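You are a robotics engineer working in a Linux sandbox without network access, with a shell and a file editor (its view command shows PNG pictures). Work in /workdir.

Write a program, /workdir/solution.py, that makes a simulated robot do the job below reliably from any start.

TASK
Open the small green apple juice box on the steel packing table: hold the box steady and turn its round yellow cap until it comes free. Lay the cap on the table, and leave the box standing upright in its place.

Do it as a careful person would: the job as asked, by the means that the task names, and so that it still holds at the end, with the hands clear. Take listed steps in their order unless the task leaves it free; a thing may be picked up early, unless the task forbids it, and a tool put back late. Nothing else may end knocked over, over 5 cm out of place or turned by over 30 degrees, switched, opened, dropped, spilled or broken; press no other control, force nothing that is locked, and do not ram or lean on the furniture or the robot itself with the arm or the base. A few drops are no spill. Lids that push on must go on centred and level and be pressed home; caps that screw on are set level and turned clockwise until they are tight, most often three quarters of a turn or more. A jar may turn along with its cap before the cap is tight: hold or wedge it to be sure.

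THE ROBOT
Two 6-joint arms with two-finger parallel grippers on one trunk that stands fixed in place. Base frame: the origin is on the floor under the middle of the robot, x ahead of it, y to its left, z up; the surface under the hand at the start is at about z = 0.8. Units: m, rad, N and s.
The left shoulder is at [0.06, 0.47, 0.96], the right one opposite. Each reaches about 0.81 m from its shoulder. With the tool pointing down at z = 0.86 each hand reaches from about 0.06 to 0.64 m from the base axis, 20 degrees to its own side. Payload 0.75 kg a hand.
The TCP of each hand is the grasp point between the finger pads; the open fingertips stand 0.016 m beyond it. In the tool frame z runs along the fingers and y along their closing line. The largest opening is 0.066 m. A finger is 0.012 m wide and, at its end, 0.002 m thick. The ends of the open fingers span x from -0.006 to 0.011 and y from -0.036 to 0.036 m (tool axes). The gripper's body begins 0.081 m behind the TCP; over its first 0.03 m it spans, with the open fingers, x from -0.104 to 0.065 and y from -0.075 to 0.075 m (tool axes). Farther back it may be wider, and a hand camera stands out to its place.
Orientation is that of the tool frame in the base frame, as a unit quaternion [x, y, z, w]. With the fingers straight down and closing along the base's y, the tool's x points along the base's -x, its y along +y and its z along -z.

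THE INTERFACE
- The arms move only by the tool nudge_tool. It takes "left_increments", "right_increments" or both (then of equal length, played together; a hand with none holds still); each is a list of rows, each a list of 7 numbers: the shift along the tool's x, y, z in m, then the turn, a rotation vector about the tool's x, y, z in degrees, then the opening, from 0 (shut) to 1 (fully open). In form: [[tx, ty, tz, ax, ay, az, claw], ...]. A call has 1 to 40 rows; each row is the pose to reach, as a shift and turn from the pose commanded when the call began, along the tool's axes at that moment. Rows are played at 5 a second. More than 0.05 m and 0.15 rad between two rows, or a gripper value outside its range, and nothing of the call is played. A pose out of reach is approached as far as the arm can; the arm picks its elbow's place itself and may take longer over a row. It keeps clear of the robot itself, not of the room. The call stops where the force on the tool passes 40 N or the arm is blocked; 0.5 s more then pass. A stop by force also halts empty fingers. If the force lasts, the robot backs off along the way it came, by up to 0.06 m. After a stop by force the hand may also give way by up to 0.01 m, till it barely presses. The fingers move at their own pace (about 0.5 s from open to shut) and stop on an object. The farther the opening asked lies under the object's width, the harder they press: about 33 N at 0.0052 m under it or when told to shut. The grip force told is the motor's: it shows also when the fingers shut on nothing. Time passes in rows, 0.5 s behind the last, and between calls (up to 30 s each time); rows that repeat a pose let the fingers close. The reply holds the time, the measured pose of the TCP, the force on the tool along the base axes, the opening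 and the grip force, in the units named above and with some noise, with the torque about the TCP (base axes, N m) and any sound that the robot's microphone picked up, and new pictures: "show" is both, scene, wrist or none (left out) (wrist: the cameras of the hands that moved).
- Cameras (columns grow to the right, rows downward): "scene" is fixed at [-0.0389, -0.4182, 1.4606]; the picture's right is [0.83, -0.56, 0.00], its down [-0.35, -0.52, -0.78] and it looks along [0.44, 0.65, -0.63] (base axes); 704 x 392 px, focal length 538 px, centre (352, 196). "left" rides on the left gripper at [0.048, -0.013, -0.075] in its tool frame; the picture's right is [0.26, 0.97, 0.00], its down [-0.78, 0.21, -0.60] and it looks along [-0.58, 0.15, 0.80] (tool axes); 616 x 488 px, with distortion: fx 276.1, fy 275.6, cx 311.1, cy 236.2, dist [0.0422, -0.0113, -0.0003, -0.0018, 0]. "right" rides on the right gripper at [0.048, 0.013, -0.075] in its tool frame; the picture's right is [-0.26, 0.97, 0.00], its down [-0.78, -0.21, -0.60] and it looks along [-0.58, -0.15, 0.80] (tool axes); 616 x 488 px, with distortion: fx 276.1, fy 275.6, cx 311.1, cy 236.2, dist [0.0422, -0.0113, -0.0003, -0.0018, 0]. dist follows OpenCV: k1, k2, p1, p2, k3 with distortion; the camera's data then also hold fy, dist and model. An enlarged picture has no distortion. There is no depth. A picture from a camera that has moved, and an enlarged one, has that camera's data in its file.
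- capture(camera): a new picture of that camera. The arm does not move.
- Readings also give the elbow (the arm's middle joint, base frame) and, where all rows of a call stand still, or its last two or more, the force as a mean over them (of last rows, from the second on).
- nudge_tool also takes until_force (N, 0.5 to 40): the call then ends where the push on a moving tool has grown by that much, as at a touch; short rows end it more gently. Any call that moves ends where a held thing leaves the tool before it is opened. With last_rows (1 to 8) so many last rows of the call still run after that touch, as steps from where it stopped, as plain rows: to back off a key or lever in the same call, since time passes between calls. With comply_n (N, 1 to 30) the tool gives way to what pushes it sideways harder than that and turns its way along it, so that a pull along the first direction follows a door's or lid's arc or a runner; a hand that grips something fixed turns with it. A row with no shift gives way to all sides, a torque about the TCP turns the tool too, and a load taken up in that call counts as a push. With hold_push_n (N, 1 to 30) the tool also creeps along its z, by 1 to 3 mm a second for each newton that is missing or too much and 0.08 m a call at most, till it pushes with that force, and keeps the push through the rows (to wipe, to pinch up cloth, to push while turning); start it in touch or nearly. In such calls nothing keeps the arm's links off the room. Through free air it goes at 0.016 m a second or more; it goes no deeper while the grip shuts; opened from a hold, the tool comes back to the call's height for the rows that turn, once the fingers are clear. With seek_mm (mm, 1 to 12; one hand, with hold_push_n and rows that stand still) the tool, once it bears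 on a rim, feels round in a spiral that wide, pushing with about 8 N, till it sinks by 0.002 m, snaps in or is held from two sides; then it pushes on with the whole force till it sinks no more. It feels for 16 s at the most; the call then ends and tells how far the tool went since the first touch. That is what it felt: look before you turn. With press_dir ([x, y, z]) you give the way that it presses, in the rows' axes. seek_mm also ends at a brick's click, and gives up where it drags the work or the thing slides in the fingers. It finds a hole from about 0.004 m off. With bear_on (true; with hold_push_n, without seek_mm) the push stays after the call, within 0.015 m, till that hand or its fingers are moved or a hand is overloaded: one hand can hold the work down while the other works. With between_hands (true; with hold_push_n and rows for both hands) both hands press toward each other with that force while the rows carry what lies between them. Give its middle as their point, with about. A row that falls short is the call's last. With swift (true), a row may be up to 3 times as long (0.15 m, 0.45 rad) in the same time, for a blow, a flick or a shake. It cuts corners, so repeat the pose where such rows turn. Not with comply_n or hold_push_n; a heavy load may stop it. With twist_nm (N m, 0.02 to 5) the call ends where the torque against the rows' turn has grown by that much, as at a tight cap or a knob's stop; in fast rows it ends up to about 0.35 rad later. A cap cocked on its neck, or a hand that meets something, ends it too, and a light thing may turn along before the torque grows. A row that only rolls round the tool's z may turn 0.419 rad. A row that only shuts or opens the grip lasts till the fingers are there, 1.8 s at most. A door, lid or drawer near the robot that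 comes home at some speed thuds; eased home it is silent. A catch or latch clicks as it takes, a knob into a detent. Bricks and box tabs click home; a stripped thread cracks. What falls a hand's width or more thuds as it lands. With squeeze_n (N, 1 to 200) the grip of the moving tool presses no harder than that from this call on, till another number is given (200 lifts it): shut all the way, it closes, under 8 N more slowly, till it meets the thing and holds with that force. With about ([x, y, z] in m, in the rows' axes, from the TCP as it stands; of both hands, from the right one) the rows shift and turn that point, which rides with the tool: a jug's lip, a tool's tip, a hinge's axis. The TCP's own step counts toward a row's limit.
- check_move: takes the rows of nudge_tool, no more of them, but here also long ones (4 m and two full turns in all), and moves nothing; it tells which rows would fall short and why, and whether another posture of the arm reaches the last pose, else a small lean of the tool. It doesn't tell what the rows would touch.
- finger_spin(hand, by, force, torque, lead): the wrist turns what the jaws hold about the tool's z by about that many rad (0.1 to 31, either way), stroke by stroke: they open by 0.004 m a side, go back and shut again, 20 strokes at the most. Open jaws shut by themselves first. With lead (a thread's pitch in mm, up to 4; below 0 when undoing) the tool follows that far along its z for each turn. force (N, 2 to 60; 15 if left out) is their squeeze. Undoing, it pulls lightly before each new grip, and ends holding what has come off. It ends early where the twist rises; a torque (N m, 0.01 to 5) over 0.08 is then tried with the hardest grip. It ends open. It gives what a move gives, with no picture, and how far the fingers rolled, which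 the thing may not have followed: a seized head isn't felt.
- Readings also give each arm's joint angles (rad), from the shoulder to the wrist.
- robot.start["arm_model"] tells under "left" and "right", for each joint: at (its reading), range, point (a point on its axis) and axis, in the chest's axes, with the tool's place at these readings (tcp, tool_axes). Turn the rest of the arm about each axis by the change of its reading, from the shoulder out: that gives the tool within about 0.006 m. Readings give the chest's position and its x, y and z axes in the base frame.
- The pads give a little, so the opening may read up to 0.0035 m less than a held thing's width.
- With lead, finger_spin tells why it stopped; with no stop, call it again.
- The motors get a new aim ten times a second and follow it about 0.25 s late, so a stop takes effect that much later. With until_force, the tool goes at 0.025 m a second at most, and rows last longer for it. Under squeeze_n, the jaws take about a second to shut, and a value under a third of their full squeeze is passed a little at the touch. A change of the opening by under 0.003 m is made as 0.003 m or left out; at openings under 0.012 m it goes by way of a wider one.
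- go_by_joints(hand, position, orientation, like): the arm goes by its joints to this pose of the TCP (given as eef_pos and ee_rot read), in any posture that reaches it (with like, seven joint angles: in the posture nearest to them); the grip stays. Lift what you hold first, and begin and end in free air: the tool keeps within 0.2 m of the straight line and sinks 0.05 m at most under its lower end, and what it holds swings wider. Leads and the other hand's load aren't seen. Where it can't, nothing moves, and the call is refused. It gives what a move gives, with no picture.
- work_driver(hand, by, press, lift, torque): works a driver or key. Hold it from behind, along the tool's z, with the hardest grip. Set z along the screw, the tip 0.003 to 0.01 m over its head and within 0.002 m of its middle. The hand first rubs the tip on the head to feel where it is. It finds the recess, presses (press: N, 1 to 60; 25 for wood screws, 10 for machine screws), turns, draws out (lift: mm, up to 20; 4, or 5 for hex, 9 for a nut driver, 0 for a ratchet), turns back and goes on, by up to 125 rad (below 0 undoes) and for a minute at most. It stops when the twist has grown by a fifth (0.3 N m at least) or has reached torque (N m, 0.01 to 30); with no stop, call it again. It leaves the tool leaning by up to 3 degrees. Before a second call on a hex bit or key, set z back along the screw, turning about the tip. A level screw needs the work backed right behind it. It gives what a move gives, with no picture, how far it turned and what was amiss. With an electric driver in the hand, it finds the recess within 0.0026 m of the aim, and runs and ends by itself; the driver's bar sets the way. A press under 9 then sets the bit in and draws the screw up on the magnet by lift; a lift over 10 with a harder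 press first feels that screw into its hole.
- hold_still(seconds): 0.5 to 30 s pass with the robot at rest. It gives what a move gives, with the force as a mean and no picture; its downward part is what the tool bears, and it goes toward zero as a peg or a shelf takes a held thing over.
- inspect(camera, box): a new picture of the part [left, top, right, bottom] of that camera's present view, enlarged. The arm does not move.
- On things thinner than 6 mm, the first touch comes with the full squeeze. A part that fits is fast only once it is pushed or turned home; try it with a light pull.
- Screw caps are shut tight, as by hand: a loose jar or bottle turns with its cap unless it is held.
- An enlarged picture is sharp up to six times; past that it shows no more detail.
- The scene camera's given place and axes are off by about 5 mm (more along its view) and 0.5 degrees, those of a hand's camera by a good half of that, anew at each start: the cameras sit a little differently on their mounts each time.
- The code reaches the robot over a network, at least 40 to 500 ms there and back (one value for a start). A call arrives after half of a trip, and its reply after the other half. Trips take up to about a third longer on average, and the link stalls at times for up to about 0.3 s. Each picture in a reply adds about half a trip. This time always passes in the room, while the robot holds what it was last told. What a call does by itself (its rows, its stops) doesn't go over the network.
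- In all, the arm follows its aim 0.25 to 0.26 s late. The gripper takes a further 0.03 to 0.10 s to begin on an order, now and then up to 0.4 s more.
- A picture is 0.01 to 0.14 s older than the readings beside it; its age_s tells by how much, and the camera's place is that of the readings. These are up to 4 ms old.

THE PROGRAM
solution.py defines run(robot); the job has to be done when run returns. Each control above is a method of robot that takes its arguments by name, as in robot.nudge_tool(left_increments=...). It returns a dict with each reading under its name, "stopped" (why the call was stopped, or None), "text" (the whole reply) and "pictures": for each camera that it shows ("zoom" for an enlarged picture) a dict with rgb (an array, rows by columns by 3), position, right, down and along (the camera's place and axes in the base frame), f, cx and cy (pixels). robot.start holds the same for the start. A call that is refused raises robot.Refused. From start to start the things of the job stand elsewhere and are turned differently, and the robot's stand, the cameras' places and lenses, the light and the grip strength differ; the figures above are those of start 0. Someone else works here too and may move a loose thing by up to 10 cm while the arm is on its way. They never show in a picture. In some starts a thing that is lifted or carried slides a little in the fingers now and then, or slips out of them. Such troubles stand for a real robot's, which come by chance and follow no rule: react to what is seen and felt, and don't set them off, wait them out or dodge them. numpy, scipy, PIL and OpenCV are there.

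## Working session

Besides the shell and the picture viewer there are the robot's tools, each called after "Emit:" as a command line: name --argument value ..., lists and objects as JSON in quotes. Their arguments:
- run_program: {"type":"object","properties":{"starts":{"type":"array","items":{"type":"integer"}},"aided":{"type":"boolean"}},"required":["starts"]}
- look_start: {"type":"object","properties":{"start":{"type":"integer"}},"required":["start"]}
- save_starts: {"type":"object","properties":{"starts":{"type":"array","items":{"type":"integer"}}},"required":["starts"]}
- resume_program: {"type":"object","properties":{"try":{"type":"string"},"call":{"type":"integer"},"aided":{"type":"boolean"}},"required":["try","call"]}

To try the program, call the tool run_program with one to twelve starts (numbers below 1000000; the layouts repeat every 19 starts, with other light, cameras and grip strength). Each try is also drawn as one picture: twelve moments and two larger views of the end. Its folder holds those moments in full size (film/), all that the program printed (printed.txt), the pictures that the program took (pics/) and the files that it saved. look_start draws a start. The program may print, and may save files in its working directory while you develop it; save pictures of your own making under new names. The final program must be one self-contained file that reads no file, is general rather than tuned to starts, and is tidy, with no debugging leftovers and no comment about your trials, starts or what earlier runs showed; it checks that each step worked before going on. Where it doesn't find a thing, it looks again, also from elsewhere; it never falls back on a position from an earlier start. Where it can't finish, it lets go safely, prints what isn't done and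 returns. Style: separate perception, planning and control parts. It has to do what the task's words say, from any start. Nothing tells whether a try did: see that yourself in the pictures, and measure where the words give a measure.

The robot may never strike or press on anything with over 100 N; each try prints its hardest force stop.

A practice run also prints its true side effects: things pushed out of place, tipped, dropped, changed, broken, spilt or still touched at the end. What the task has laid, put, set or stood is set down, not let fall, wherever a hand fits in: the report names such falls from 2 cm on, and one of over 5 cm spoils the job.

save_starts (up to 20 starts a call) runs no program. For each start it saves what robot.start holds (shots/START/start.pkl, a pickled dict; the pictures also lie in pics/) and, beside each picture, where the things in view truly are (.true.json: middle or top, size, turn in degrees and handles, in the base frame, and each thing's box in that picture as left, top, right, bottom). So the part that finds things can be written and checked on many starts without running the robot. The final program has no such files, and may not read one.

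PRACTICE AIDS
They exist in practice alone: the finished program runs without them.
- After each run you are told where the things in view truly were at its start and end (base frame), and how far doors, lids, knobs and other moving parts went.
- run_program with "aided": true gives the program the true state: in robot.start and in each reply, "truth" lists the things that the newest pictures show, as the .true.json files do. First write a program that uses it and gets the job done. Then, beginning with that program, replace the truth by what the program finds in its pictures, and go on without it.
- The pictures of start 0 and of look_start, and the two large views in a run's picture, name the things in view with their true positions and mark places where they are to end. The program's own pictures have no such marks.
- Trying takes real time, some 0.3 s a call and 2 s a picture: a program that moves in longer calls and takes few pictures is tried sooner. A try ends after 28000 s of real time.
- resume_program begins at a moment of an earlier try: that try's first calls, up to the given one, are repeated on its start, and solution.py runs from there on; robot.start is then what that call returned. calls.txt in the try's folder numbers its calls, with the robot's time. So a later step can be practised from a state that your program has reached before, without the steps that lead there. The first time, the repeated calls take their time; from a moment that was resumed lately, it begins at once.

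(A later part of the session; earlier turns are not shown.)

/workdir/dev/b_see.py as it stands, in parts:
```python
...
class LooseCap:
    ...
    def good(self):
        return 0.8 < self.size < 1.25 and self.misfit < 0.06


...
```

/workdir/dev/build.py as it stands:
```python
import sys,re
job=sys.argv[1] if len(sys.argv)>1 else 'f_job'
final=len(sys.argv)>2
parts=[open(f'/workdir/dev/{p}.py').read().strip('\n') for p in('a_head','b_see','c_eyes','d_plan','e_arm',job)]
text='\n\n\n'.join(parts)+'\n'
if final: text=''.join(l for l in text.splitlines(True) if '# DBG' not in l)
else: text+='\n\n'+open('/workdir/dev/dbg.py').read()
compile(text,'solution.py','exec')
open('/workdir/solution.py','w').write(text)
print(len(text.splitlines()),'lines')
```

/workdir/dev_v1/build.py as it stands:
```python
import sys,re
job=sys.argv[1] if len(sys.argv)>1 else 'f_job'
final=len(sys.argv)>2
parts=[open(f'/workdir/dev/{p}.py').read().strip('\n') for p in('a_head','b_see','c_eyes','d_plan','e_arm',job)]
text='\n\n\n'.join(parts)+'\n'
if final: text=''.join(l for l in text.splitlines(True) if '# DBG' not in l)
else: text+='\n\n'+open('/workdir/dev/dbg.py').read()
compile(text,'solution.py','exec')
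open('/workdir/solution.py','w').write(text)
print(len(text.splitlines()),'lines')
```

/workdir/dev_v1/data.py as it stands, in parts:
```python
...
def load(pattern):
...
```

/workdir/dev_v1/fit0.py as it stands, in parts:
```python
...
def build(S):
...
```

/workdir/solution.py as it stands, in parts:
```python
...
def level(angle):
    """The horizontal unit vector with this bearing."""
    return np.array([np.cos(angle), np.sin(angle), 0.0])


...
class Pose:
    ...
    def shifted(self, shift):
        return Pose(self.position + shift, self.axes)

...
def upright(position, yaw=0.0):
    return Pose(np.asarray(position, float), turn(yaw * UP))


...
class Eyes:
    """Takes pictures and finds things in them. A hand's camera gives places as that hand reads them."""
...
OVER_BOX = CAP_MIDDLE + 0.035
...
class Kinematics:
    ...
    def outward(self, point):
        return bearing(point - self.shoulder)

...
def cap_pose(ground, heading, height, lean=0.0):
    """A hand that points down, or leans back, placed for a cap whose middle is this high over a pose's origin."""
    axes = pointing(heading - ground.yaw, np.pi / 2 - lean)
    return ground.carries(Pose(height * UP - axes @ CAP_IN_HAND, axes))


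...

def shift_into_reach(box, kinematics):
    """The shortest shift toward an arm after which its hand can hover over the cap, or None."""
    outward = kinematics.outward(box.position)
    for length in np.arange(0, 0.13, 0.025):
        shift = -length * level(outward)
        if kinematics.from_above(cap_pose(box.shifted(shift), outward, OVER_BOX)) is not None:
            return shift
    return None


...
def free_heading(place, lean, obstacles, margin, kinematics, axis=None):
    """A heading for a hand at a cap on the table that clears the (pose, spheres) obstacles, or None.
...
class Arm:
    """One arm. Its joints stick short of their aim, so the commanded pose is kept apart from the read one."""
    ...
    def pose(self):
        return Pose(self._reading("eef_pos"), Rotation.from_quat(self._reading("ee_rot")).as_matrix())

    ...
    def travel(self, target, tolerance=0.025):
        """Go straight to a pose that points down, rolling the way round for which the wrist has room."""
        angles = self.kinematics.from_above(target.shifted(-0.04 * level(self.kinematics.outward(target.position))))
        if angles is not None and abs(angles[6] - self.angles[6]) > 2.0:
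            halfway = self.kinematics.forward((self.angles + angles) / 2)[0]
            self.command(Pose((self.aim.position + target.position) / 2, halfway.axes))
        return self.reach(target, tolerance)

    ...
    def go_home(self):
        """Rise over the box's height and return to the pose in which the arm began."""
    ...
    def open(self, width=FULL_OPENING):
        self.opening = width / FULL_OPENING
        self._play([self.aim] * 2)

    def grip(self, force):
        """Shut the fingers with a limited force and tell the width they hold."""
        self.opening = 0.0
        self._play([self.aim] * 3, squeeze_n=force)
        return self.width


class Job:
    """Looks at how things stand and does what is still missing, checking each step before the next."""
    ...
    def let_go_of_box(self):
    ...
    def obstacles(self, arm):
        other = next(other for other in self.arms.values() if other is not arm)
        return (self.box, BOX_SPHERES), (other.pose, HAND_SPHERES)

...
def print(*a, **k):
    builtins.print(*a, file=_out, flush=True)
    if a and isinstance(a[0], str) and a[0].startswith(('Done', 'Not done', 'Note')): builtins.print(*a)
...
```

```bash
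cd /workdir/dev; cat f_job.py t_sum.py t_map.py t_cap.py
```

```text
class Job:
    """Looks at how things stand and does what is still missing, checking each step before the next."""

    BOX_SQUEEZE, CAP_SQUEEZE = 16, 35
    ROUND_CAP = 0.046
    ROUNDS, MOST_STROKES = 7, 8
    SURVEY_SHIFTS = (0.0, 0.0, 0.0), (-0.09, 0.13, 0.0), (0.04, 0.22, 0.0), (0.0, -0.03, -0.06)

    def __init__(self, robot):
        self.link = Link(robot)
        self.arms = {side: Arm(self.link, side) for side in SIDES}
        self.eyes = Eyes(robot, self.arms)
        self.plan = self.holder = self.turner = None
        self.box = self.box_from_above = self.box_place = self.cap_place = None
        self.held_at, self.way_back, self.turned = None, [], 0.0

    def do(self):
        for _ in range(self.ROUNDS):
            capped = self.find_box()
            if capped:
                self.open_box()
            elif self.cap_lies_as_laid():
                self.check_box_place()
                return
            else:
                self.lay_fallen_cap()
            self.withdraw()
        raise Unfinished("the cap is still on the box" if capped else "the cap is not laid flat on the table")

    # Looking

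    def look_around(self, look):
        """Try each camera; where none shows the thing, move both hands and try again."""
        found = None
        for shift in self.SURVEY_SHIFTS:
            for arm in self.arms.values():
                post = arm.rest.shifted(np.multiply(shift, [1, np.sign(arm.kinematics.shoulder[1]), 1]))
                if not arm.is_at(post, 0.03):
                    arm.travel(post)
            found = next(filter(None, map(look, ("scene", *SIDES))), None)
            if found is not None:
                break
        self.withdraw()
        return found

    def find_box(self):
        """Find where the box stands, and tell whether its cap is on."""
        models = (CAPPED_BOX, OPEN_BOX) if self.turned else (CAPPED_BOX,)
        seen = self.look_around(lambda name: self.eyes.search(name, models))
        if seen is None:
            raise Unfinished("the box is not seen standing on the table")
        self.box = upright(np.r_[seen.pose.at(BOX_MIDDLE)[:2], TABLE_Z], seen.pose.yaw)
        if not self.turned:
            self.box_place = self.box
        return seen.capped or not self.turned

    def cap_lies_as_laid(self):
        if self.cap_place is None:
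            return False
        cap = self.look_around(lambda name: self.eyes.find_cap(name, self.cap_place, 0.06))
        return cap is not None and cap.flat

    def check_box_place(self):
        off = self.box_place.sees(self.box)
        print("box off", off.position * 1e3, np.degrees(wrapped(off.yaw, np.pi)))  # DBG
        if np.linalg.norm(off.position) > 0.05 or abs(wrapped(off.yaw, np.pi)) > np.radians(30):
            raise Unfinished("the box is open, but out of its place")

    # Holding the box

    def open_box(self):
        self.swing_in()
        if self.close_in() and self.grip_box():
            places = cap_places(self.box, self.turner.kinematics, self.eyes.view(self.turner.side))
            if self.unscrew():
                self.lay_cap(self.turner, places)

    def swing_in(self):
        for plan in hold_plans(self.box, {side: arm.kinematics for side, arm in self.arms.items()}):
            holder, look = self.arms[plan.holder], hold_pose(self.box, plan.heading, LOOK_BACK)
            high = Pose(np.r_[look.position[:2], TABLE_Z + SWING_HEIGHT], look.axes)
            print(plan)  # DBG
            if holder.swing_to(high, holder.kinematics.from_the_side(look)):
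                self.plan, self.holder, self.turner = plan, holder, self.arms[plan.turner]
                return
            holder.go_home()
        raise Unfinished("the hands cannot get at the box")

    def close_in(self):
        """Bring the open fingers round the box, looking again on the way; False if it isn't where it was."""
        holder, heading, box = self.holder, self.plan.heading, self.box
        again = self.eyes.search("scene")
        if again is not None and np.linalg.norm(again.pose.position - box.position) > 0.03:
            return False
        for back, slack in ((LOOK_BACK, 0.05), (0.09, 0.015), (0.05, 0.008)):
            self.way_back.append(hold_pose(box, heading, back))
            if not holder.reach(self.way_back[-1], 0.007):
                return False
            seen = self.eyes.track(holder.side, box, slack)
            if seen is None or np.linalg.norm(seen.pose.at(BOX_MIDDLE) - box.at(BOX_MIDDLE)) > 0.01 + slack:
                return False
            box = seen.pose
        ok = holder.reach(hold_pose(box, heading), 0.0025, step=0.015)  # DBG
        print("box in hand", holder.pose.local(box.at(HOLD_HEIGHT * UP)) * 1e3)  # DBG
        return ok  # DBG
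        return holder.reach(hold_pose(box, heading), 0.0025, step=0.015)

    def grip_box(self):
        holder, shift = self.holder, self.plan.shift
        across = 2 * BOX_HALF[np.argmax(abs(self.box.axes.T @ holder.pose.axes[:, 1])[:2])]
        holder.relax()
        if abs(holder.grip(self.BOX_SQUEEZE) - across) > 0.008:
            return False
        self.held_at = holder.pose
        if shift.any() and not holder.reach(self.held_at.shifted(shift), 0.004, step=0.01):
            return False
        self.box = self.box.shifted(shift)
        return holder.relax(-0.018 * UP)

    def keep_box_down(self):
        holder = self.holder
        for _ in range(3):
            if holder.height > self.held_at.position[2] + 0.0015 and holder.aim.position[2] > holder.height - 0.03:
                holder.command(holder.aim.shifted(-0.005 * UP))

    def let_go_of_box(self):
        holder = self.holder
        if self.held_at is not None:
            if self.plan.shift.any():
                holder.reach(self.held_at, 0.004, step=0.01)
            self.keep_box_down()
            holder.relax(-0.006 * UP)
        holder.open()
        self.held_at = None
        while self.way_back:
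            holder.reach(self.way_back.pop(), step=0.015)

    # Unscrewing

    @staticmethod
    def holds_cap(arm):
        return abs(arm.width - 2 * CAP_RADIUS + 0.001) < 0.0035

    def unscrew(self):
        """Turn the cap stroke by stroke until it lifts off; False if it isn't in the hand in the end."""
        turner = self.turner
        heading = stroke_start(self.box, self.plan, turner.kinematics)
        if not self.hover(heading):
            return False
        for _ in range(self.MOST_STROKES):
            lift = THREAD_LIFT * min(self.turned / THREAD_TURN, 1.0)
            if not self.sight_cap(heading, lift):
                return False
            if self.grip_cap(heading, lift):
                self.turned += turner.roll(STROKE)
                if self.turned > 1.1 * THREAD_TURN and self.pull_cap():
                    return self.holds_cap(turner)
            turner.relax()
            turner.open(self.ROUND_CAP)
            self.keep_box_down()
        raise Unfinished("the cap does not come free")

    def hover(self, heading):
        turner = self.turner
        turner.open(self.ROUND_CAP)
        for look in turner.kinematics.outward(self.box.position) + np.array([0.0, 0.6, -0.6]):
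            turner.travel(cap_pose(self.box, look, OVER_BOX + 0.06).shifted(-0.08 * level(look)))
            seen = self.eyes.track(turner.side, self.box, 0.04)
            if seen is not None and turner.travel(cap_pose(seen.pose, heading, OVER_BOX + 0.005), 0.008):
                seen = self.eyes.study_top(turner.side, seen.pose, CAPPED_BOX)
                if seen is not None:
                    self.box_from_above = seen.pose
                    return True
        return False

    def sight_cap(self, heading, lift):
        """Put the open fingers round the cap for a new stroke, and see exactly where it is."""
        turner, box = self.turner, self.box_from_above
        for above in (0.004, 0.025):
            turner.reach(cap_pose(box, heading, CAP_MIDDLE + lift + above), 0.006)
            seen = self.eyes.study_top(turner.side, box, BoxModel(cap_lift=lift))
            if seen is not None and seen.capped:
                self.box_from_above = box.shifted(seen.pose.at(CAP_MIDDLE * UP) - box.at(CAP_MIDDLE * UP))
                return True
        return False

    def grip_cap(self, heading, lift):
        if not self.turner.reach(cap_pose(self.box_from_above, heading, CAP_MIDDLE + lift), 0.0015):
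            return False
        self.turner.grip(self.CAP_SQUEEZE)
        print("cap in hand", self.turner.pose.local(self.box_from_above.at((CAP_MIDDLE + lift) * UP)) * 1e3)  # DBG
        return self.holds_cap(self.turner)

    def pull_cap(self):
        """Lift the cap gently; if the box tries to come along, put it down again and tell False."""
        turner, holder, box = self.turner, self.holder, self.box_from_above
        before, held = turner.pose, holder.height
        for rise in (0.010, 0.020, 0.032):
            turner.reach(before.shifted(rise * UP), step=0.006)
            print("pull", (turner.height - before.position[2]) * 1e3, (holder.height - held) * 1e3)  # DBG
            if not self.holds_cap(turner):
                return True
            if holder.height - held > 0.003 or turner.height < before.position[2] + rise - 0.012:
                break
        else:
            seen = self.eyes.study_top(turner.side, box, OPEN_BOX, [turner.pose.at(HELD_CAP_HULL)])
            if not self.holds_cap(turner) or seen is not None and seen.pose.position[2] < box.position[2] + 0.012:
                return True
        turner.reach(before, 0.002, step=0.006)
        return False

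    # Laying the cap

    def obstacles(self, arm):
        other = next(other for other in self.arms.values() if other is not arm)
        return (self.box, BOX_SPHERES), (other.pose, HAND_SPHERES)

    def lay_cap(self, arm, places, lean=0.0):
        """Set the cap down at the first place where it meets the table itself, unless it slips out on the way."""
        for place in places:
            heading = free_heading(place, lean, self.obstacles(arm), 0.03, arm.kinematics)
            if heading is None:
                continue
            high, low = (cap_pose(upright(place), heading, height, lean) for height in (OVER_BOX, 0.028))
            steps = lambda: arm.rise_to(high.position[2]), lambda: arm.travel(high), lambda: arm.reach(low, 0.008)
            down = all(step() and self.holds_cap(arm) for step in (*steps, arm.touch_down))
            if not self.holds_cap(arm):
                return
            cap = arm.pose.at(CAP_IN_HAND)
            print("laid at", cap * 1e3, down)  # DBG
            if down and cap[2] < TABLE_Z + 0.017:
                arm.open(self.ROUND_CAP)
                self.cap_place = np.r_[cap[:2], TABLE_Z]
                return
        raise Unfinished("no free place was found for the cap")

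    def lay_fallen_cap(self):
        """Pick the cap up from the table and lay it properly; one that stands on its rim is tipped over for that."""
        self.cap_place = None
        cap = self.look_around(lambda name: self.eyes.find_cap(name, self.box.position, np.inf))
        if cap is None:
            raise Unfinished("the cap slipped away and is not seen on the table")
        arm = min(self.arms.values(), key=lambda arm: arm.kinematics.distance(cap.place))
        places = cap_places(self.box, arm.kinematics, self.eyes.view(arm.side))
        outward = arm.kinematics.outward(cap.place)
        arm.travel(cap_pose(upright(cap.place), outward, OVER_BOX + 0.01).shifted(-0.01 * level(outward)))
        cap = self.eyes.find_cap(arm.side, cap.place, 0.05) or cap
        for lean in (0.0, LEAN):
            axis = None if cap.flat else cap.axis
            heading = free_heading(cap.place, lean, self.obstacles(arm), 0.005, arm.kinematics, axis)
            print("pick", lean, heading)  # DBG
            if heading is not None:
                if self.pick_up(arm, cap, heading, lean):
                    self.lay_cap(arm, places, lean if cap.flat else LEAN - lean)
                return
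        raise Unfinished("the cap slipped out and lies on the table where no hand can take it up again")

    def pick_up(self, arm, cap, heading, lean):
        if not arm.travel(cap_pose(upright(cap.place), heading, OVER_BOX, lean)):
            return False
        for height, radius in ((0.06, 0.04), (0.04, 0.02)):
            arm.reach(cap_pose(upright(cap.place), heading, height, lean), 0.005)
            cap = self.eyes.find_cap(arm.side, cap.place, radius)
            if cap is None:
                return False
        arm.open(self.ROUND_CAP)
        if not arm.reach(cap_pose(upright(cap.place), heading, 0.016, lean), 0.002) or not arm.touch_down():
            return False
        arm.grip(self.CAP_SQUEEZE)
        return self.holds_cap(arm)

    # Letting go

    def withdraw(self):
        """Let go of everything without letting it fall, and take both hands home."""
        holder = self.holder if self.way_back else None
        for arm in self.arms.values():
            if arm is not holder:
                if self.holds_cap(arm):
                    arm.touch_down()
                if arm.opening < 0.5:
                    arm.open(self.ROUND_CAP)
                arm.go_home()
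                if arm.opening < 1:
                    arm.open()
        if holder is not None:
            self.let_go_of_box()
        if not all([arm.go_home() for arm in self.arms.values()]):
            raise Unfinished("a hand cannot get back")


def run(robot):
    job = Job(robot)
    try:
        job.do()
        print("Done: the box stands open in its place and its cap lies on the table.")
    except (Unfinished, robot.Refused) as reason:
        with suppress(Unfinished, robot.Refused):
            job.withdraw()
        print(f"Not done: {reason}.")
import sys,pickle,glob,re,numpy as np
for d in sorted(glob.glob('runs/%s_*'%sys.argv[1]),key=lambda x:int(x.split('start')[1])):
    try: L=pickle.load(open(d+'/log.pkl','rb'))
    except Exception as e: print(d,e); continue
    B=[];C=[]
    for n,k,r in L:
        t=[x for x in r.get('truth',[]) if x['name']=='juice box' and x['centre'][0]<.8]
        if t: B.append(t[0]['centre']+[t[0].get('yaw',0),t[0].get('tilt',0)])
    txt=open(d+'/debug.txt').read()
    F=max(np.linalg.norm(r[s+'_wrist_force']) for n,k,r in L if 'left_eef_pos' in r for s in('left','right'))
    line='%s calls %d Fmax %.0f stops %d'%(d[5:],len(L),F,txt.count('stopped in'))
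    if B:
        B=np.array(B,float); line+=' box max shift %.0f lift %.0f tilt %.0f yaw %.0f'%(1e3*np.linalg.norm(B[:,:2]-B[0,:2],axis=1).max(),1e3*(B[:,2]-B[0,2]).max(),B[:,4].max(),abs((B[:,3]-B[0,3]+180)%360-180).max())
    line+=' grips %d pulls %s'%(txt.count('cap in hand'),[[round(float(v)) for v in m] for m in re.findall(r'pull (\S+) (\S+)',txt)])
    line+=' minmatch %.2f'%min(float(m) for m in re.findall(r'match (\d\.\d+)',txt))
    print(line,'|',txt.strip().split('\n')[-1][:40])
import sys,pickle,glob,json
exec(open('dev/a_head.py').read()+open('dev/b_see.py').read()+open('dev/d_plan.py').read())
st=pickle.load(open('runs/010_start2/log.pkl','rb'))[0][2]
K={h:Kinematics(st,h) for h in SIDES}
print(K['left'].limits.round(2).tolist(), K['left'].shoulder)
print('      '+' '.join('%5.2f'%y for y in np.arange(-.3,.26,.05)))
for x in np.arange(.2,.56,.05):
    print('%.2f: '%x+' '.join('%5d'%sum(bool(hold_plans(upright([x,y,.8],np.radians(a)),K)) for a in range(0,90,15)) for y in np.arange(-.3,.26,.05)))
for h in (0,0.025,0.04,0.095):
    r=[r for r in np.arange(.5,.65,.005) if K['left'].from_above(cap_pose(upright(K['left'].shoulder*[1,1,0]+[0,0,.8]+r*level(-.8),0),-.8,CAP_BOTTOM+h)) is not None]
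    print(h,max(r))
import sys,pickle,glob,re
exec(open('dev/a_head.py').read()+open('dev/b_see.py').read())
np.set_printoptions(precision=0,suppress=True,linewidth=200)
for d in sorted(glob.glob('runs/01[01]_*')):
    L=pickle.load(open(d+'/log.pkl','rb')); txt=open(d+'/debug.txt').read()
    m=re.search(r'caps (\w+) .*? near \[(.*?)\]',txt,re.S); side=m.group(1); near=np.array(m.group(2).split(),float)/1e3
    pic=[r for n,k,r in L if n=='capture' and k['camera']==side][-1]['pictures'][side]
    print(d[5:],' | '.join('%s %s %.2f %.3f %s'%((c.place-near)[:2]*1e3,'flat' if c.flat else 'rim',c.size,c.misfit,'GOOD' if c.good else '') for c in loose_caps(Camera.of(pic))))
```

```bash
cd /workdir; sed -i 's/self.misfit < 0.06/self.misfit < 0.032/' dev/b_see.py; python3 dev/build.py; ls runs | tail -3; OMP_NUM_THREADS=1 timeout 500 python3 dev/t_map.py
```

```text
1340 lines
011_start110
011_start111
011_start112
[[-3.05, 3.05], [-1.82, 1.22], [0.0, 0.0], [0.03, 3.11], [-3.05, 3.05], [-1.83, 2.2], [-3.05, 3.05]] [0.0602 0.47   0.96  ]
      -0.30 -0.25 -0.20 -0.15 -0.10 -0.05 -0.00  0.05  0.10  0.15  0.20  0.25
0.20:     0     5     6     6     6     6     6     6     6     6     6     5
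0.25:     0     5     6     6     6     6     6     6     6     6     6     5
0.30:     0     3     6     6     6     6     6     6     6     6     6     3
0.35:     0     2     4     6     6     6     6     6     6     6     4     2
0.40:     0     0     4     6     6     6     6     6     6     6     4     0
0.45:     0     0     1     5     6     6     6     6     6     5     1     0
0.50:     0     0     0     3     6     6     6     6     6     3     0     0
0.55:     0     0     0     0     4     5     6     5     4     0     0     0
0 0.5800000000000001
0.025 0.5750000000000001
0.04 0.5700000000000001
0.095 0.545
```

Emit:
run_program --starts '[0,1,102,17]' --aided true

```text
start 0: the program ran to its end; ended at 96 s after 86 calls; force stops 0; side effects: none; picture: runs/012_start0/film.png
truly, at the start (base frame, m): juice box middle [0.319, -0.011, 0.859], turned -63.0 degrees; lid middle [0.319, -0.011, 0.916], turned -63.0 degrees; void slip middle [0.51, -0.17, 0.8], its own corners [[0.468, -0.11, 0.8], [0.477, -0.235, 0.8], [0.552, -0.23, 0.8], [0.543, -0.105, 0.8]], 100% lying open; tare key middle [0.517, 0.17, 0.841], slid to -0.0 (shut 0.0, open 0.002); rubber stamp middle [0.51, 0.07, 0.839], turned -90.0 degrees; marker pen middle [0.472, 0.25, 0.809], turned -90.0 degrees; label roll middle [0.58, -0.15, 0.838], turned -90.0 degrees; packing slip middle [0.52, -0.03, 0.8], turned -90.0 degrees; print key middle [0.677, -0.045, 0.89], slid to -0.0 (shut 0.0, open 0.002); nut bag middle [0.6, -0.33, 0.815]
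truly, at the end (base frame, m): juice box middle [0.323, -0.014, 0.859], turned -64.0 degrees; lid middle [0.349, -0.144, 0.805], turned 164.0 degrees; tare key middle [0.517, 0.17, 0.841], slid to -0.0 (shut 0.0, open 0.002); rubber stamp middle [0.51, 0.07, 0.839], turned -90.0 degrees; void slip middle [0.51, -0.17, 0.8], its own corners [[0.468, -0.11, 0.8], [0.477, -0.235, 0.8], [0.552, -0.23, 0.8], [0.543, -0.105, 0.8]], 100% lying open; marker pen middle [0.472, 0.25, 0.809], turned -90.0 degrees; label roll middle [0.58, -0.15, 0.838], turned -90.0 degrees; packing slip middle [0.52, -0.03, 0.8], turned -90.0 degrees; print key middle [0.677, -0.045, 0.89], slid to -0.0 (shut 0.0, open 0.002)
truly, parts that move: tare key slides from 0 (shut) to 2 (open) mm: -0 at the start, -0 to -0 on the way, -0 at the end; print key slides from 0 (shut) to 2 (open) mm: -0 at the start, -0 to -0 on the way, -0 at the end; printer lid turns from 0 (shut) to 100 (open) degrees: -0 at the start, -0 to -0 on the way, -0 at the end
Done: the box stands open in its place and its cap lies on the table.

start 1: the program ran to its end; ended at 97 s after 84 calls; force stops 0; side effects: none; picture: runs/012_start1/film.png
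truly, at the start (base frame, m): juice box middle [0.339, -0.035, 0.859], turned -162.0 degrees; lid middle [0.339, -0.035, 0.916], turned -162.0 degrees; rubber stamp middle [0.56, 0.07, 0.839], turned -90.0 degrees; tare key middle [0.567, 0.17, 0.841], slid to -0.0 (shut 0.0, open 0.002); marker pen middle [0.522, 0.25, 0.809], turned -90.0 degrees; void slip middle [0.56, -0.17, 0.8], its own corners [[0.518, -0.11, 0.8], [0.527, -0.235, 0.8], [0.602, -0.23, 0.8], [0.593, -0.105, 0.8]], 100% lying open; packing slip middle [0.57, -0.03, 0.8], turned -90.0 degrees; label roll middle [0.63, -0.15, 0.838], turned -90.0 degrees
truly, at the end (base frame, m): juice box middle [0.339, -0.039, 0.859], turned -162.0 degrees; lid middle [0.349, -0.176, 0.805], turned 80.0 degrees; rubber stamp middle [0.56, 0.07, 0.839], turned -90.0 degrees; tare key middle [0.567, 0.17, 0.841], slid to -0.0 (shut 0.0, open 0.002); marker pen middle [0.522, 0.25, 0.809], turned -90.0 degrees; void slip middle [0.56, -0.17, 0.8], its own corners [[0.518, -0.11, 0.8], [0.527, -0.235, 0.8], [0.602, -0.23, 0.8], [0.593, -0.105, 0.8]], 100% lying open; packing slip middle [0.57, -0.03, 0.8], turned -90.0 degrees; label roll middle [0.63, -0.15, 0.838], turned -90.0 degrees
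truly, parts that move: tare key slides from 0 (shut) to 2 (open) mm: -0 at the start, -0 to -0 on the way, -0 at the end; print key slides from 0 (shut) to 2 (open) mm: -0 at the start, -0 to -0 on the way, -0 at the end
Done: the box stands open in its place and its cap lies on the table.

start 102: the program ran to its end; ended at 114 s after 86 calls; force stops 0; side effects: none; picture: runs/012_start102/film.png
truly, at the start (base frame, m): juice box middle [0.382, -0.19, 0.859], turned -42.0 degrees; lid middle [0.382, -0.19, 0.916], turned -42.0 degrees; rubber stamp middle [0.51, 0.07, 0.839], turned -90.0 degrees; packing slip middle [0.52, -0.03, 0.8], turned -90.0 degrees; tare key middle [0.517, 0.17, 0.841], slid to -0.0 (shut 0.0, open 0.002); void slip middle [0.51, -0.17, 0.8], its own corners [[0.468, -0.11, 0.8], [0.477, -0.235, 0.8], [0.552, -0.23, 0.8], [0.543, -0.105, 0.8]], 100% lying open; marker pen middle [0.472, 0.25, 0.809], turned -90.0 degrees; label roll middle [0.58, -0.15, 0.838], turned -90.0 degrees; print key middle [0.677, -0.045, 0.89], slid to -0.0 (shut 0.0, open 0.002)
truly, at the end (base frame, m): juice box middle [0.385, -0.193, 0.859], turned -43.0 degrees; rubber stamp middle [0.51, 0.07, 0.839], turned -90.0 degrees; packing slip middle [0.52, -0.03, 0.8], turned -90.0 degrees; tare key middle [0.517, 0.17, 0.841], slid to -0.0 (shut 0.0, open 0.002); void slip middle [0.51, -0.17, 0.8], its own corners [[0.468, -0.11, 0.8], [0.477, -0.235, 0.8], [0.552, -0.23, 0.8], [0.543, -0.105, 0.8]], 100% lying open; lid middle [0.352, -0.318, 0.805], turned 141.0 degrees; marker pen middle [0.472, 0.25, 0.809], turned -90.0 degrees; label roll middle [0.58, -0.15, 0.838], turned -90.0 degrees; print key middle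 [0.677, -0.045, 0.89], slid to -0.0 (shut 0.0, open 0.002)
truly, parts that move: tare key slides from 0 (shut) to 2 (open) mm: -0 at the start, -0 to -0 on the way, -0 at the end; print key slides from 0 (shut) to 2 (open) mm: -0 at the start, -0 to -0 on the way, -0 at the end; printer lid turns from 0 (shut) to 100 (open) degrees: -0 at the start, -0 to -0 on the way, -0 at the end; tape gun roller turns from 0 (shut) to 360 (open) degrees: 0 at the start, 0 to 0 on the way, 0 at the end; tape gun roll turns from 0 (shut) to 360 (open) degrees: -0 at the start, -0 to -0 on the way, -0 at the end; sealer arm turns from -22 (shut) to 1 (open) degrees: -22 at the start, -22 to -22 on the way, -22 at the end
Done: the box stands open in its place and its cap lies on the table.

start 17: the program ran to its end; ended at 126 s after 102 calls; force stops 0; side effects: none; picture: runs/012_start17/film.png
truly, at the start (base frame, m): juice box middle [0.432, 0.06, 0.859], turned -106.0 degrees; lid middle [0.432, 0.06, 0.916], turned -106.0 degrees; void slip middle [0.51, -0.12, 0.8], its own corners [[0.468, -0.06, 0.8], [0.477, -0.185, 0.8], [0.552, -0.18, 0.8], [0.543, -0.055, 0.8]], 100% lying open; tare key middle [0.517, 0.22, 0.841], slid to -0.0 (shut 0.0, open 0.002); packing slip middle [0.52, 0.02, 0.8], turned -90.0 degrees; rubber stamp middle [0.51, 0.12, 0.839], turned -90.0 degrees; marker pen middle [0.472, 0.3, 0.809], turned -90.0 degrees; label roll middle [0.58, -0.1, 0.838], turned -90.0 degrees; print key middle [0.677, 0.005, 0.89], slid to -0.0 (shut 0.0, open 0.002)
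truly, at the end (base frame, m): juice box middle [0.438, 0.063, 0.859], turned -105.0 degrees; lid middle [0.351, 0.186, 0.805], turned -86.0 degrees; void slip middle [0.51, -0.12, 0.8], its own corners [[0.468, -0.06, 0.8], [0.477, -0.185, 0.8], [0.552, -0.18, 0.8], [0.543, -0.055, 0.8]], 100% lying open; packing slip middle [0.52, 0.02, 0.8], turned -90.0 degrees; tare key middle [0.517, 0.22, 0.841], slid to -0.0 (shut 0.0, open 0.002); label roll middle [0.58, -0.1, 0.838], turned -90.0 degrees; rubber stamp middle [0.51, 0.12, 0.839], turned -90.0 degrees; marker pen middle [0.472, 0.3, 0.809], turned -90.0 degrees; print key middle [0.677, 0.005, 0.89], slid to -0.0 (shut 0.0, open 0.002)
truly, parts that move: tare key slides from 0 (shut) to 2 (open) mm: -0 at the start, -0 to -0 on the way, -0 at the end; print key slides from 0 (shut) to 2 (open) mm: -0 at the start, -0 to -0 on the way, -0 at the end; printer lid turns from 0 (shut) to 100 (open) degrees: -0 at the start, -0 to -0 on the way, -0 at the end
Done: the box stands open in its place and its cap lies on the table.
```

View /workdir/runs/012_start0/film.png

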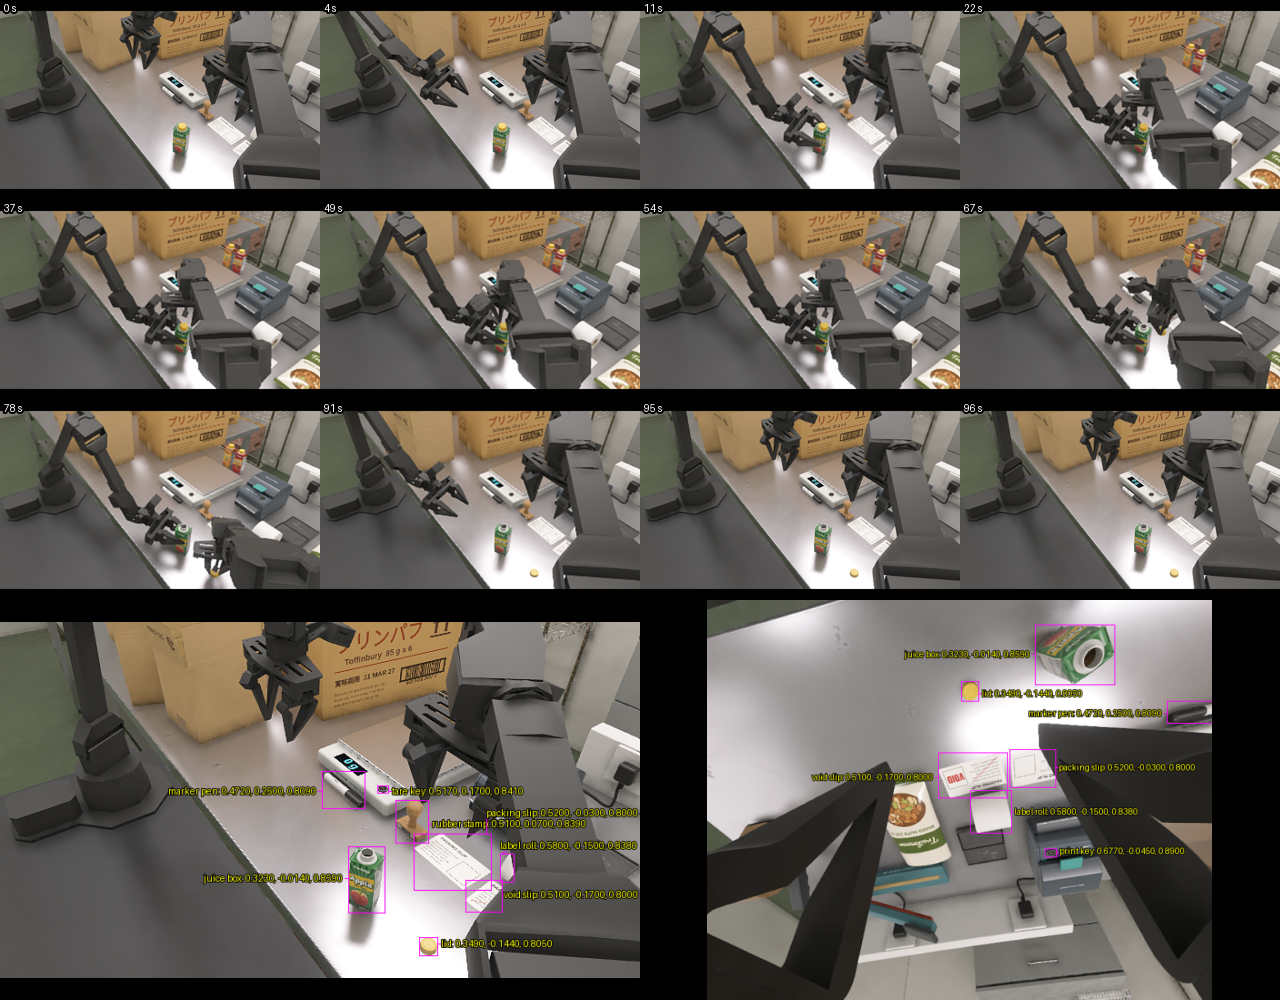

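```bash
cd /workdir; python3 dev/t_sum.py 012; cut -c1-230 runs/012_start0/debug.txt | tail -75
```

```text
012_start0 calls 87 Fmax 29 stops 0 box max shift 5 lift 0 tilt 2 yaw 1 grips 3 pulls [[7, 0], [24, 0], [33, 0]] minmatch 0.88 | Done: the box stands open in its place a
012_start1 calls 85 Fmax 28 stops 0 box max shift 5 lift 1 tilt 3 yaw 1 grips 3 pulls [[8, 0], [17, 0], [32, 0]] minmatch 0.90 | Done: the box stands open in its place a
012_start17 calls 103 Fmax 37 stops 0 box max shift 7 lift 0 tilt 2 yaw 1 grips 3 pulls [[17, 0], [19, 0], [35, 0]] minmatch 0.87 | Done: the box stands open in its place a
012_start102 calls 87 Fmax 26 stops 0 box max shift 5 lift 0 tilt 2 yaw 1 grips 3 pulls [[10, 0], [17, 0], [31, 0]] minmatch 0.90 | Done: the box stands open in its place a
top right #36: mid [326.3 -18.5 878.4] yaw 113.9 lean [1.  0.9] match 0.98 moved [1.4 0.3 0.1] deg [-0.9  0.2 -0.4]
   #37 t37.8 nudge r n1  p[329.2 -17.2 928.7] F[ 7.5 12.8  4.4] M[-0.27, 0.26, 0.0] w46.0 g0 q6 0.02 
      TRUTH juice box [0.322, -0.014, 0.859] yaw -63.0 tilt 1 lid [0.323, -0.015, 0.918] yaw 56.0 tilt 1
   #38 t38.6 nudge r n1  p[327.6 -18.2 927.4] F[5.5 9.6 1.8] M[0.29, -0.29, 0.02] w46.0 g0 q6 0.02 
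   #39 t39.4 nudge r n1  p[326.1 -17.5 927.7] F[ -7.5 -12.   -4.5] M[0.04, -0.18, -0.02] w46.0 g0 q6 0.01 
   #40 t40.2 nudge r n1  p[327.8 -17.9 928.2] F[ -8.7 -14.6  -6.6] M[0.42, -0.09, -0.02] w46.0 g0 q6 0.01 
   #41 t41.5 nudge r n3 {'squeeze_n': 35} p[327.7 -17.5 928.7] F[ -7.7 -13.7  -0.9] M[0.38, -0.06, 0.03] w26.0 g33 q6 0.01 
      TRUTH juice box [0.323, -0.014, 0.859] yaw -63.0 tilt 1 lid [0.323, -0.015, 0.918] yaw 56.0 tilt 1
cap in hand [ 0.6  0.4 13.5]
   #42 t42.3 nudge r n1  p[327.8 -17.4 928.6] F[2.4 4.1 2.4] M[0.03, -0.18, 0.0] w26.0 g33 q6 0.01 
   #43 t46.3 nudge r n17  p[326.4 -18.6 929.9] F[ 9.6 18.4 12.1] M[-0.87, 0.41, -0.09] w26.0 g33 q6 -2.06 
      TRUTH juice box [0.323, -0.014, 0.859] yaw -63.0 tilt 1 lid [0.323, -0.015, 0.919] yaw 175.0 tilt 2
   #44 t47.0 nudge r n1  p[326.1 -18.8 929.9] F[-2.2 -4.8 -0.1] M[0.16, -0.14, 0.02] w26.0 g33 q6 -2.06 
   #45 t48.6 nudge r n2  p[326.1 -18.9 929.9] F[2.7 3.6 1.6] M[-0.08, 0.19, -0.01] w46.0 g0 q6 -2.06 
      TRUTH juice box [0.323, -0.014, 0.859] yaw -63.0 tilt 1 lid [0.323, -0.015, 0.919] yaw 175.0 tilt 1
   #46 t52.6 nudge r n17  p[325.1 -17.1 933.1] F[-4.5 -7.6 -3.6] M[-0.05, 0.15, 0.0] w46.0 g0 q6 0.02 
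top right #48: mid [327. -19. 878.] yaw 114.6 lean [0.1 0.4] match 0.98 moved [ 0.6 -1.  -0.4] deg [-0.4 -0.6  0.4]
   #49 t53.7 nudge r n1  p[328.9 -16.4 931.9] F[ 7.1 11.1  5.3] M[-0.26, 0.3, -0.07] w46.0 g0 q6 0.01 
   #50 t54.5 nudge r n1  p[327.1 -18.2 927.1] F[ 8.2 14.6  3.7] M[-0.42, 0.08, -0.02] w46.0 g0 q6 0.01 
   #51 t55.3 nudge r n1  p[327.5 -17.3 929.4] F[ -9.8 -15.2  -7.3] M[0.22, -0.27, 0.02] w46.0 g0 q6 0.01 
   #52 t56.6 nudge r n3 {'squeeze_n': 35} p[327.7 -17.2 929.7] F[-5.4 -8.5 -0.3] M[0.11, 0.11, -0.04] w26.2 g33 q6 0.01 
cap in hand [ 1.5 -0.5 13.5]
   #53 t57.5 nudge r n1  p[327.9 -17.  929.6] F[ 9.3 14.7  8.8] M[-0.49, 0.48, 0.04] w26.2 g33 q6 0.01 
   #54 t61.5 nudge r n17  p[327.3 -16.7 930.6] F[5.5 8.4 7.2] M[-0.12, 0.25, -0.08] w26.2 g33 q6 -2.08 
      TRUTH juice box [0.324, -0.013, 0.859] yaw -63.0 tilt 1 lid [0.325, -0.013, 0.92] yaw -65.0 tilt 4
   #55 t62.6 nudge r n3  p[326.6 -16.9 937.4] F[ -7.9 -13.5  -7.3] M[0.35, -0.18, -0.02] w26.2 g33 q6 -2.08 
      TRUTH juice box [0.323, -0.013, 0.859] yaw -63.0 tilt 1 lid [0.325, -0.013, 0.926] yaw -65.0 tilt 4
pull 6.800000000000028 -0.19999999999997797
   #56 t63.8 nudge r n3  p[326.8 -15.8 955.1] F[-10.5 -18.8  -7.8] M[0.35, -0.12, 0.0] w26.2 g33 q6 -2.08 
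      TRUTH juice box [0.323, -0.014, 0.859] yaw -63.0 tilt 0 lid [0.325, -0.012, 0.944] yaw -65.0 tilt 3
pull 24.499999999999964 -0.19999999999997797
   #57 t64.8 nudge r n2  p[326.7 -15.9 963.7] F[-10.4 -18.8  -7.7] M[0.37, -0.11, 0.04] w26.2 g33 q6 -2.07 
      TRUTH juice box [0.323, -0.014, 0.859] yaw -63.0 tilt 0 lid [0.325, -0.012, 0.953] yaw -65.0 tilt 3
pull 33.100000000000016 -0.29999999999996696
top right #59: mid [325.4 -19.3 878.8] yaw 114.7 lean [0.2 1.2] match 1.00 moved [-1.2 -0.6  0.7] deg [-1.1 -0.5  0.4]
   #60 t67.5 nudge r n9  p[339.3 -79.1 954.8] F[14.3 20.1  2.8] M[-0.33, 0.19, 0.01] w26.2 g33 q6 -1.03 
      TRUTH juice box [0.323, -0.014, 0.859] yaw -64.0 tilt 0 lid [0.337, -0.077, 0.943] yaw -130.0 tilt 0
   #61 t69.8 nudge r n9  p[ 350.3 -145.2  965. ] F[13.5 15.2  2.9] M[-0.22, 0.34, 0.02] w26.2 g33 q6 -0.00 
      TRUTH juice box [0.323, -0.014, 0.859] yaw -64.0 tilt 0 lid [0.346, -0.143, 0.953] yaw 165.0 tilt 1
   #62 t71.6 nudge r n6  p[ 351.3 -147.9  843.5] F[3.6 3.8 6. ] M[-0.27, 0.27, 0.02] w26.2 g33 q6 0.01 
      TRUTH juice box [0.323, -0.014, 0.859] yaw -64.0 tilt 0 lid [0.348, -0.145, 0.832] yaw 164.0 tilt 0
   #63 t72.3 nudge r n1  p[ 351.7 -147.7  838.7] F[2.6 3.8 6. ] M[-0.29, 0.3, -0.01] w26.2 g33 q6 0.01 
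      TRUTH juice box [0.323, -0.014, 0.859] yaw -64.0 tilt 0 lid [0.348, -0.145, 0.827] yaw 164.0 tilt 0
   #64 t73.1 nudge r n1  p[ 352.1 -147.2  835.4] F[2.6 4.  5.7] M[-0.29, 0.29, -0.02] w26.2 g33 q6 0.01 
      TRUTH juice box [0.323, -0.014, 0.859] yaw -64.0 tilt 0 lid [0.348, -0.144, 0.823] yaw 164.0 tilt 0
   #65 t73.8 nudge r n1  p[ 352.5 -146.8  831.2] F[3.1 3.2 5.7] M[-0.32, 0.3, 0.01] w26.2 g33 q6 0.01 
      TRUTH juice box [0.323, -0.014, 0.859] yaw -64.0 tilt 0 lid [0.349, -0.144, 0.819] yaw 164.0 tilt 0
   #66 t74.6 nudge r n1  p[ 352.  -147.3  827.2] F[2.9 3.9 5.7] M[-0.33, 0.31, 0.0] w26.2 g32 q6 0.01 
      TRUTH juice box [0.323, -0.014, 0.859] yaw -64.0 tilt 0 lid [0.348, -0.144, 0.815] yaw 164.0 tilt 0
   #67 t75.4 nudge r n1  p[ 352.5 -147.   823.4] F[2.6 3.2 5.6] M[-0.29, 0.28, -0.01] w26.2 g33 q6 0.01 
      TRUTH juice box [0.323, -0.014, 0.859] yaw -64.0 tilt 0 lid [0.349, -0.144, 0.811] yaw 164.0 tilt 0
   #68 t76.2 nudge r n1  p[ 352.  -147.4  819.3] F[1.9 1.8 5.5] M[-0.3, 0.27, -0.03] w26.2 g32 q6 0.01 
      TRUTH juice box [0.323, -0.014, 0.859] yaw -64.0 tilt 0 lid [0.348, -0.145, 0.807] yaw 164.0 tilt 0
   #69 t76.9 nudge r n1  p[ 352.3 -147.2  817.5] F[ 2.1  2.1 13. ] M[-0.27, 0.47, -0.05] w26.2 g33 q6 0.01 
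      TRUTH juice box [0.323, -0.014, 0.859] yaw -64.0 tilt 0 lid [0.349, -0.144, 0.806] yaw 164.0 tilt 0
   #70 t77.7 nudge r n1  p[ 352.8 -146.7  817.5] F[-1.   0.  18.1] M[-0.37, 0.51, 0.07] w26.2 g33 q6 0.00 
   #71 t78.5 nudge r n1  p[ 352.8 -146.6  817.5] F[ 0.   1.8 -1.9] M[0.0, -0.14, 0.09] w26.2 g33 q6 0.01 
laid at [ 352.2 -147.2  804. ] True
   #72 t79.4 nudge r n2  p[ 352.7 -146.3  817.7] F[-3.7 -4.3 -1.4] M[0.21, -0.3, 0.05] w46.2 g0 q6 0.01 
      TRUTH juice box [0.323, -0.014, 0.859] yaw -64.0 tilt 0 lid [0.349, -0.144, 0.805] yaw 164.0 tilt 0
   #73 t81.4 nudge r n7  p[ 351.3 -145.9  963.7] F[-1.2 -1.7 -8.7] M[0.31, -0.13, 0.02] w46.2 g0 q6 0.01 
   #74 t83.3 nudge r n7  p[ 312.  -162.1 1111.6] F[-0.9 -2.  -9.4] M[0.33, -0.11, 0.03] w46.2 g0 q6 0.88 
   #75 t84.5 nudge r n2  p[ 311.4 -162.4 1113.4] F[ -2.3  -2.5 -10.5] M[0.25, -0.35, -0.01] w66.0 g0 q6 0.89 
   #76 t85.3 nudge l n1  p[325.6  -8.9 873.9] F[-4.   7.2  9.9] M[0.55, 0.23, -0.08] w36.6 g15 q6 0.03 
   #77 t86.5 nudge l n2  p[325.7  -9.  872.7] F[-4.1  8.   9.1] M[0.21, 0.11, -0.1] w65.6 g0 q6 0.03 
   #78 t87.8 nudge l n4  p[302.4  36.9 883.3] F[  4.2  -8.9 -13.6] M[-0.39, -0.18, 0.02] w65.6 g0 q6 0.07 
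   #79 t89.0 nudge l n3  p[285.8  72.8 902.2] F[  4.5  -7.2 -12.8] M[-0.44, -0.21, -0.09] w65.6 g0 q6 0.06 
   #80 t90.6 nudge l n5  p[249.5 130.6 936.8] F[  7.3  -8.8 -11. ] M[-0.33, -0.2, -0.07] w65.6 g0 q6 0.03 
   #81 t91.7 nudge l n3  p[247.9 131.3 992.1] F[  0.8  -1.8 -11.7] M[-0.31, -0.17, 0.01] w65.6 g0 q6 0.05 
   #82 t95.0 go_by l n0  p[ 259.6  129.3 1102.4] F[-7.6 13.8 -9.9] M[-0.4, -0.27, 0.0] w65.6 g0 q6 1.03 
search scene capped False #84: mid [327.5  -9.3 880. ] yaw 117.5 lean [-0. -0.] match 0.93 
patches scene [(array([ 347.6, -144.6,  800. ]), 0.77, 0.052), (array([336.1,   8.9, 800. ]), 1.25, 0.22), (array([354.5,  28.1, 800. ]), 1.18, 0.355)] near [ 352.2 -147.2  800. ]
cap [ 353.  -140.2  800. ] [0. 0. 1.] size 1.00 misfit 0.018
box off [-4.4 -2.   0. ] -0.8897317651382924
Done: the box stands open in its place and its cap lies on the table.
```

```bash
cd /workdir; cat > dev/inject.py <<'EOF'

# ---- fault injection (dev only) ----
LAYOUTS = @LAYOUTS@
FAULTS = @FAULTS@
def _which(robot):
    t = [x for x in robot.start.get('truth', []) if x['name'] == 'juice box' and x['centre'][0] < 0.8]
    if not t: return None
    return min(LAYOUTS, key=lambda k: np.hypot(LAYOUTS[k][0] - t[0]['centre'][0], LAYOUTS[k][1] - t[0]['centre'][1]))
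def _drop(arm):
    arm.open(0.034); arm.grip(35); print('Note: INJECTED drop at', arm.pose.position * 1e3, arm.width)
def _inject(fault):
    once = [True]
    if fault.startswith('drop_carry'):
        frac = float(fault.split(':')[1]); old = Job.lay_cap
        def lay(self, arm, places, lean=0.0):
            if once[0]:
                once[0] = False
                p = arm.pose; arm.reach(p.shifted(np.r_[(places[0] - p.position)[:2] * frac, 0]), 0.004); _drop(arm)
            return old(self, arm, places, lean)
        Job.lay_cap = lay
    if fault.startswith('place'):
        _, dist, ang, lean = fault.split(':'); old = Job.lay_cap
        def lay(self, arm, places, lean_=0.0):
            if once[0]:
                once[0] = False
                place = self.box.position + float(dist) * level(np.radians(float(ang)))
                self.let_go_of_box(); self.holder.go_home()
                h = arm.kinematics.outward(place)
                if float(lean) == 0: h = free_heading(place, 0, self.obstacles(arm), -0.005, arm.kinematics) or h
                arm.travel(cap_pose(upright(place), h, OVER_BOX, np.radians(float(lean))))
                arm.reach(cap_pose(upright(place), h, 0.03, np.radians(float(lean))), 0.004); _drop(arm)
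            return old(self, arm, places, lean_)
        Job.lay_cap = lay
    if fault.startswith('drop_pull'):
        k = int(fault.split(':')[1]); oldp = Job.pull_cap; oldr = Arm.reach; n = [None]
        def pull(self):
            if once[0]: n[0] = k; once[0] = False
            return oldp(self)
        def reach(self, *a, **kw):
            r = oldr(self, *a, **kw)
            if n[0] is not None:
                n[0] -= 1
                if n[0] == 0: n[0] = None; _drop(self)
            return r
        Job.pull_cap = pull; Arm.reach = reach
    if fault.startswith('moved'):
        _, dx, dy, cnt = fault.split(':'); olds = Eyes.search; left = [int(cnt)]
        def search(self, name, *a):
            s = olds(self, name, *a)
            if s is not None and left[0] > 0:
                left[0] -= 1; print('Note: INJECTED offset'); s = replace(s, pose=s.pose.shifted(np.array([float(dx), float(dy), 0])))
            return s
        Eyes.search = search
    if fault == 'early':
        globals()['THREAD_TURN'] = np.radians(100)
    if fault == 'shift':
        oldf = shift_into_reach
        globals()['shift_into_reach'] = lambda box, kin: -0.05 * level(kin.outward(box.position))
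    if fault == 'blind':
        oldv = Eyes.view
        def view(self, name):
            v = oldv(self, name)
            return replace(v, rgb=v.rgb * 0 + 90) if name == 'scene' else v
        Eyes.view = view
_run2 = run
def run(robot):
    for f in FAULTS.get(_which(robot), '').split('+'):
        if f: print('Note: fault', f); _inject(f)
    _run2(robot)
EOF
cat > dev/build_inj.py <<'EOF'
import sys,subprocess,pickle,json,glob
subprocess.run(['python3','/workdir/dev/build.py'])
L={}
for k in range(19):
    st=pickle.load(open(f'/workdir/shots/{k}/start.pkl','rb')) if False else None
    t=[x for f in glob.glob(f'/workdir/shots/{k}/**/*scene*.true.json',recursive=True) for x in (lambda j: j if isinstance(j,list) else j['things'])(json.load(open(f))) if x['name']=='juice box' and x['centre'][0]<.8]
    L[k]=t[0]['centre'][:2]+[t[0].get('yaw')]
F={int(a.split('=')[0])%19:a.split('=')[1] for a in sys.argv[1:]}
print({k:L[k] for k in (F or L)})
s=open('/workdir/solution.py').read()+open('/workdir/dev/inject.py').read().replace('@LAYOUTS@',repr(L)).replace('@FAULTS@',repr(F))
compile(s,'s','exec'); open('/workdir/solution.py','w').write(s)
EOF
ls shots | head -30; ls shots/0 shots/0/pics; python3 dev/build_inj.py
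```

```text
0
1
10
11
12
13
14
15
16
17
18
2
3
4
5
6
7
8
9
shots/0:
pics
start.pkl

shots/0/pics:
000_left.json
000_left.png
000_left.true.json
000_right.json
000_right.png
000_right.true.json
000_scene.json
000_scene.png
000_scene.true.json
1340 lines
{0: [0.319, -0.011, -63.0], 1: [0.339, -0.035, -162.0], 2: [0.453, 0.08, -12.0], 3: [0.424, 0.078, -153.0], 4: [0.35, 0.116, -170.0], 5: [0.398, 0.092, -99.0], 6: [0.24, 0.132, 85.0], 7: [0.382, -0.19, -42.0], 8: [0.241, 0.058, 73.0], 9: [0.371, -0.053, 110.0], 10: [0.424, 0.099, -36.0], 11: [0.429, -0.131, -52.0], 12: [0.391, 0.129, 70.0], 13: [0.338, -0.115, -137.0], 14: [0.37, -0.074, -5.0], 15: [0.445, -0.107, 45.0], 16: [0.333, -0.132, 176.0], 17: [0.432, 0.06, -106.0], 18: [0.39, -0.03, -54.0]}
```

```bash
cd /workdir; python3 dev/build_inj.py 0=drop_carry:0.5 1=drop_pull:3 4=drop_pull:1 9=moved:0.07:-0.07:1 13=early 5=shift 18=blind 14=moved:-0.06:0.06:2
```

```text
1340 lines
{0: [0.319, -0.011, -63.0], 1: [0.339, -0.035, -162.0], 4: [0.35, 0.116, -170.0], 9: [0.371, -0.053, 110.0], 13: [0.338, -0.115, -137.0], 5: [0.398, 0.092, -99.0], 18: [0.39, -0.03, -54.0], 14: [0.37, -0.074, -5.0]}
```

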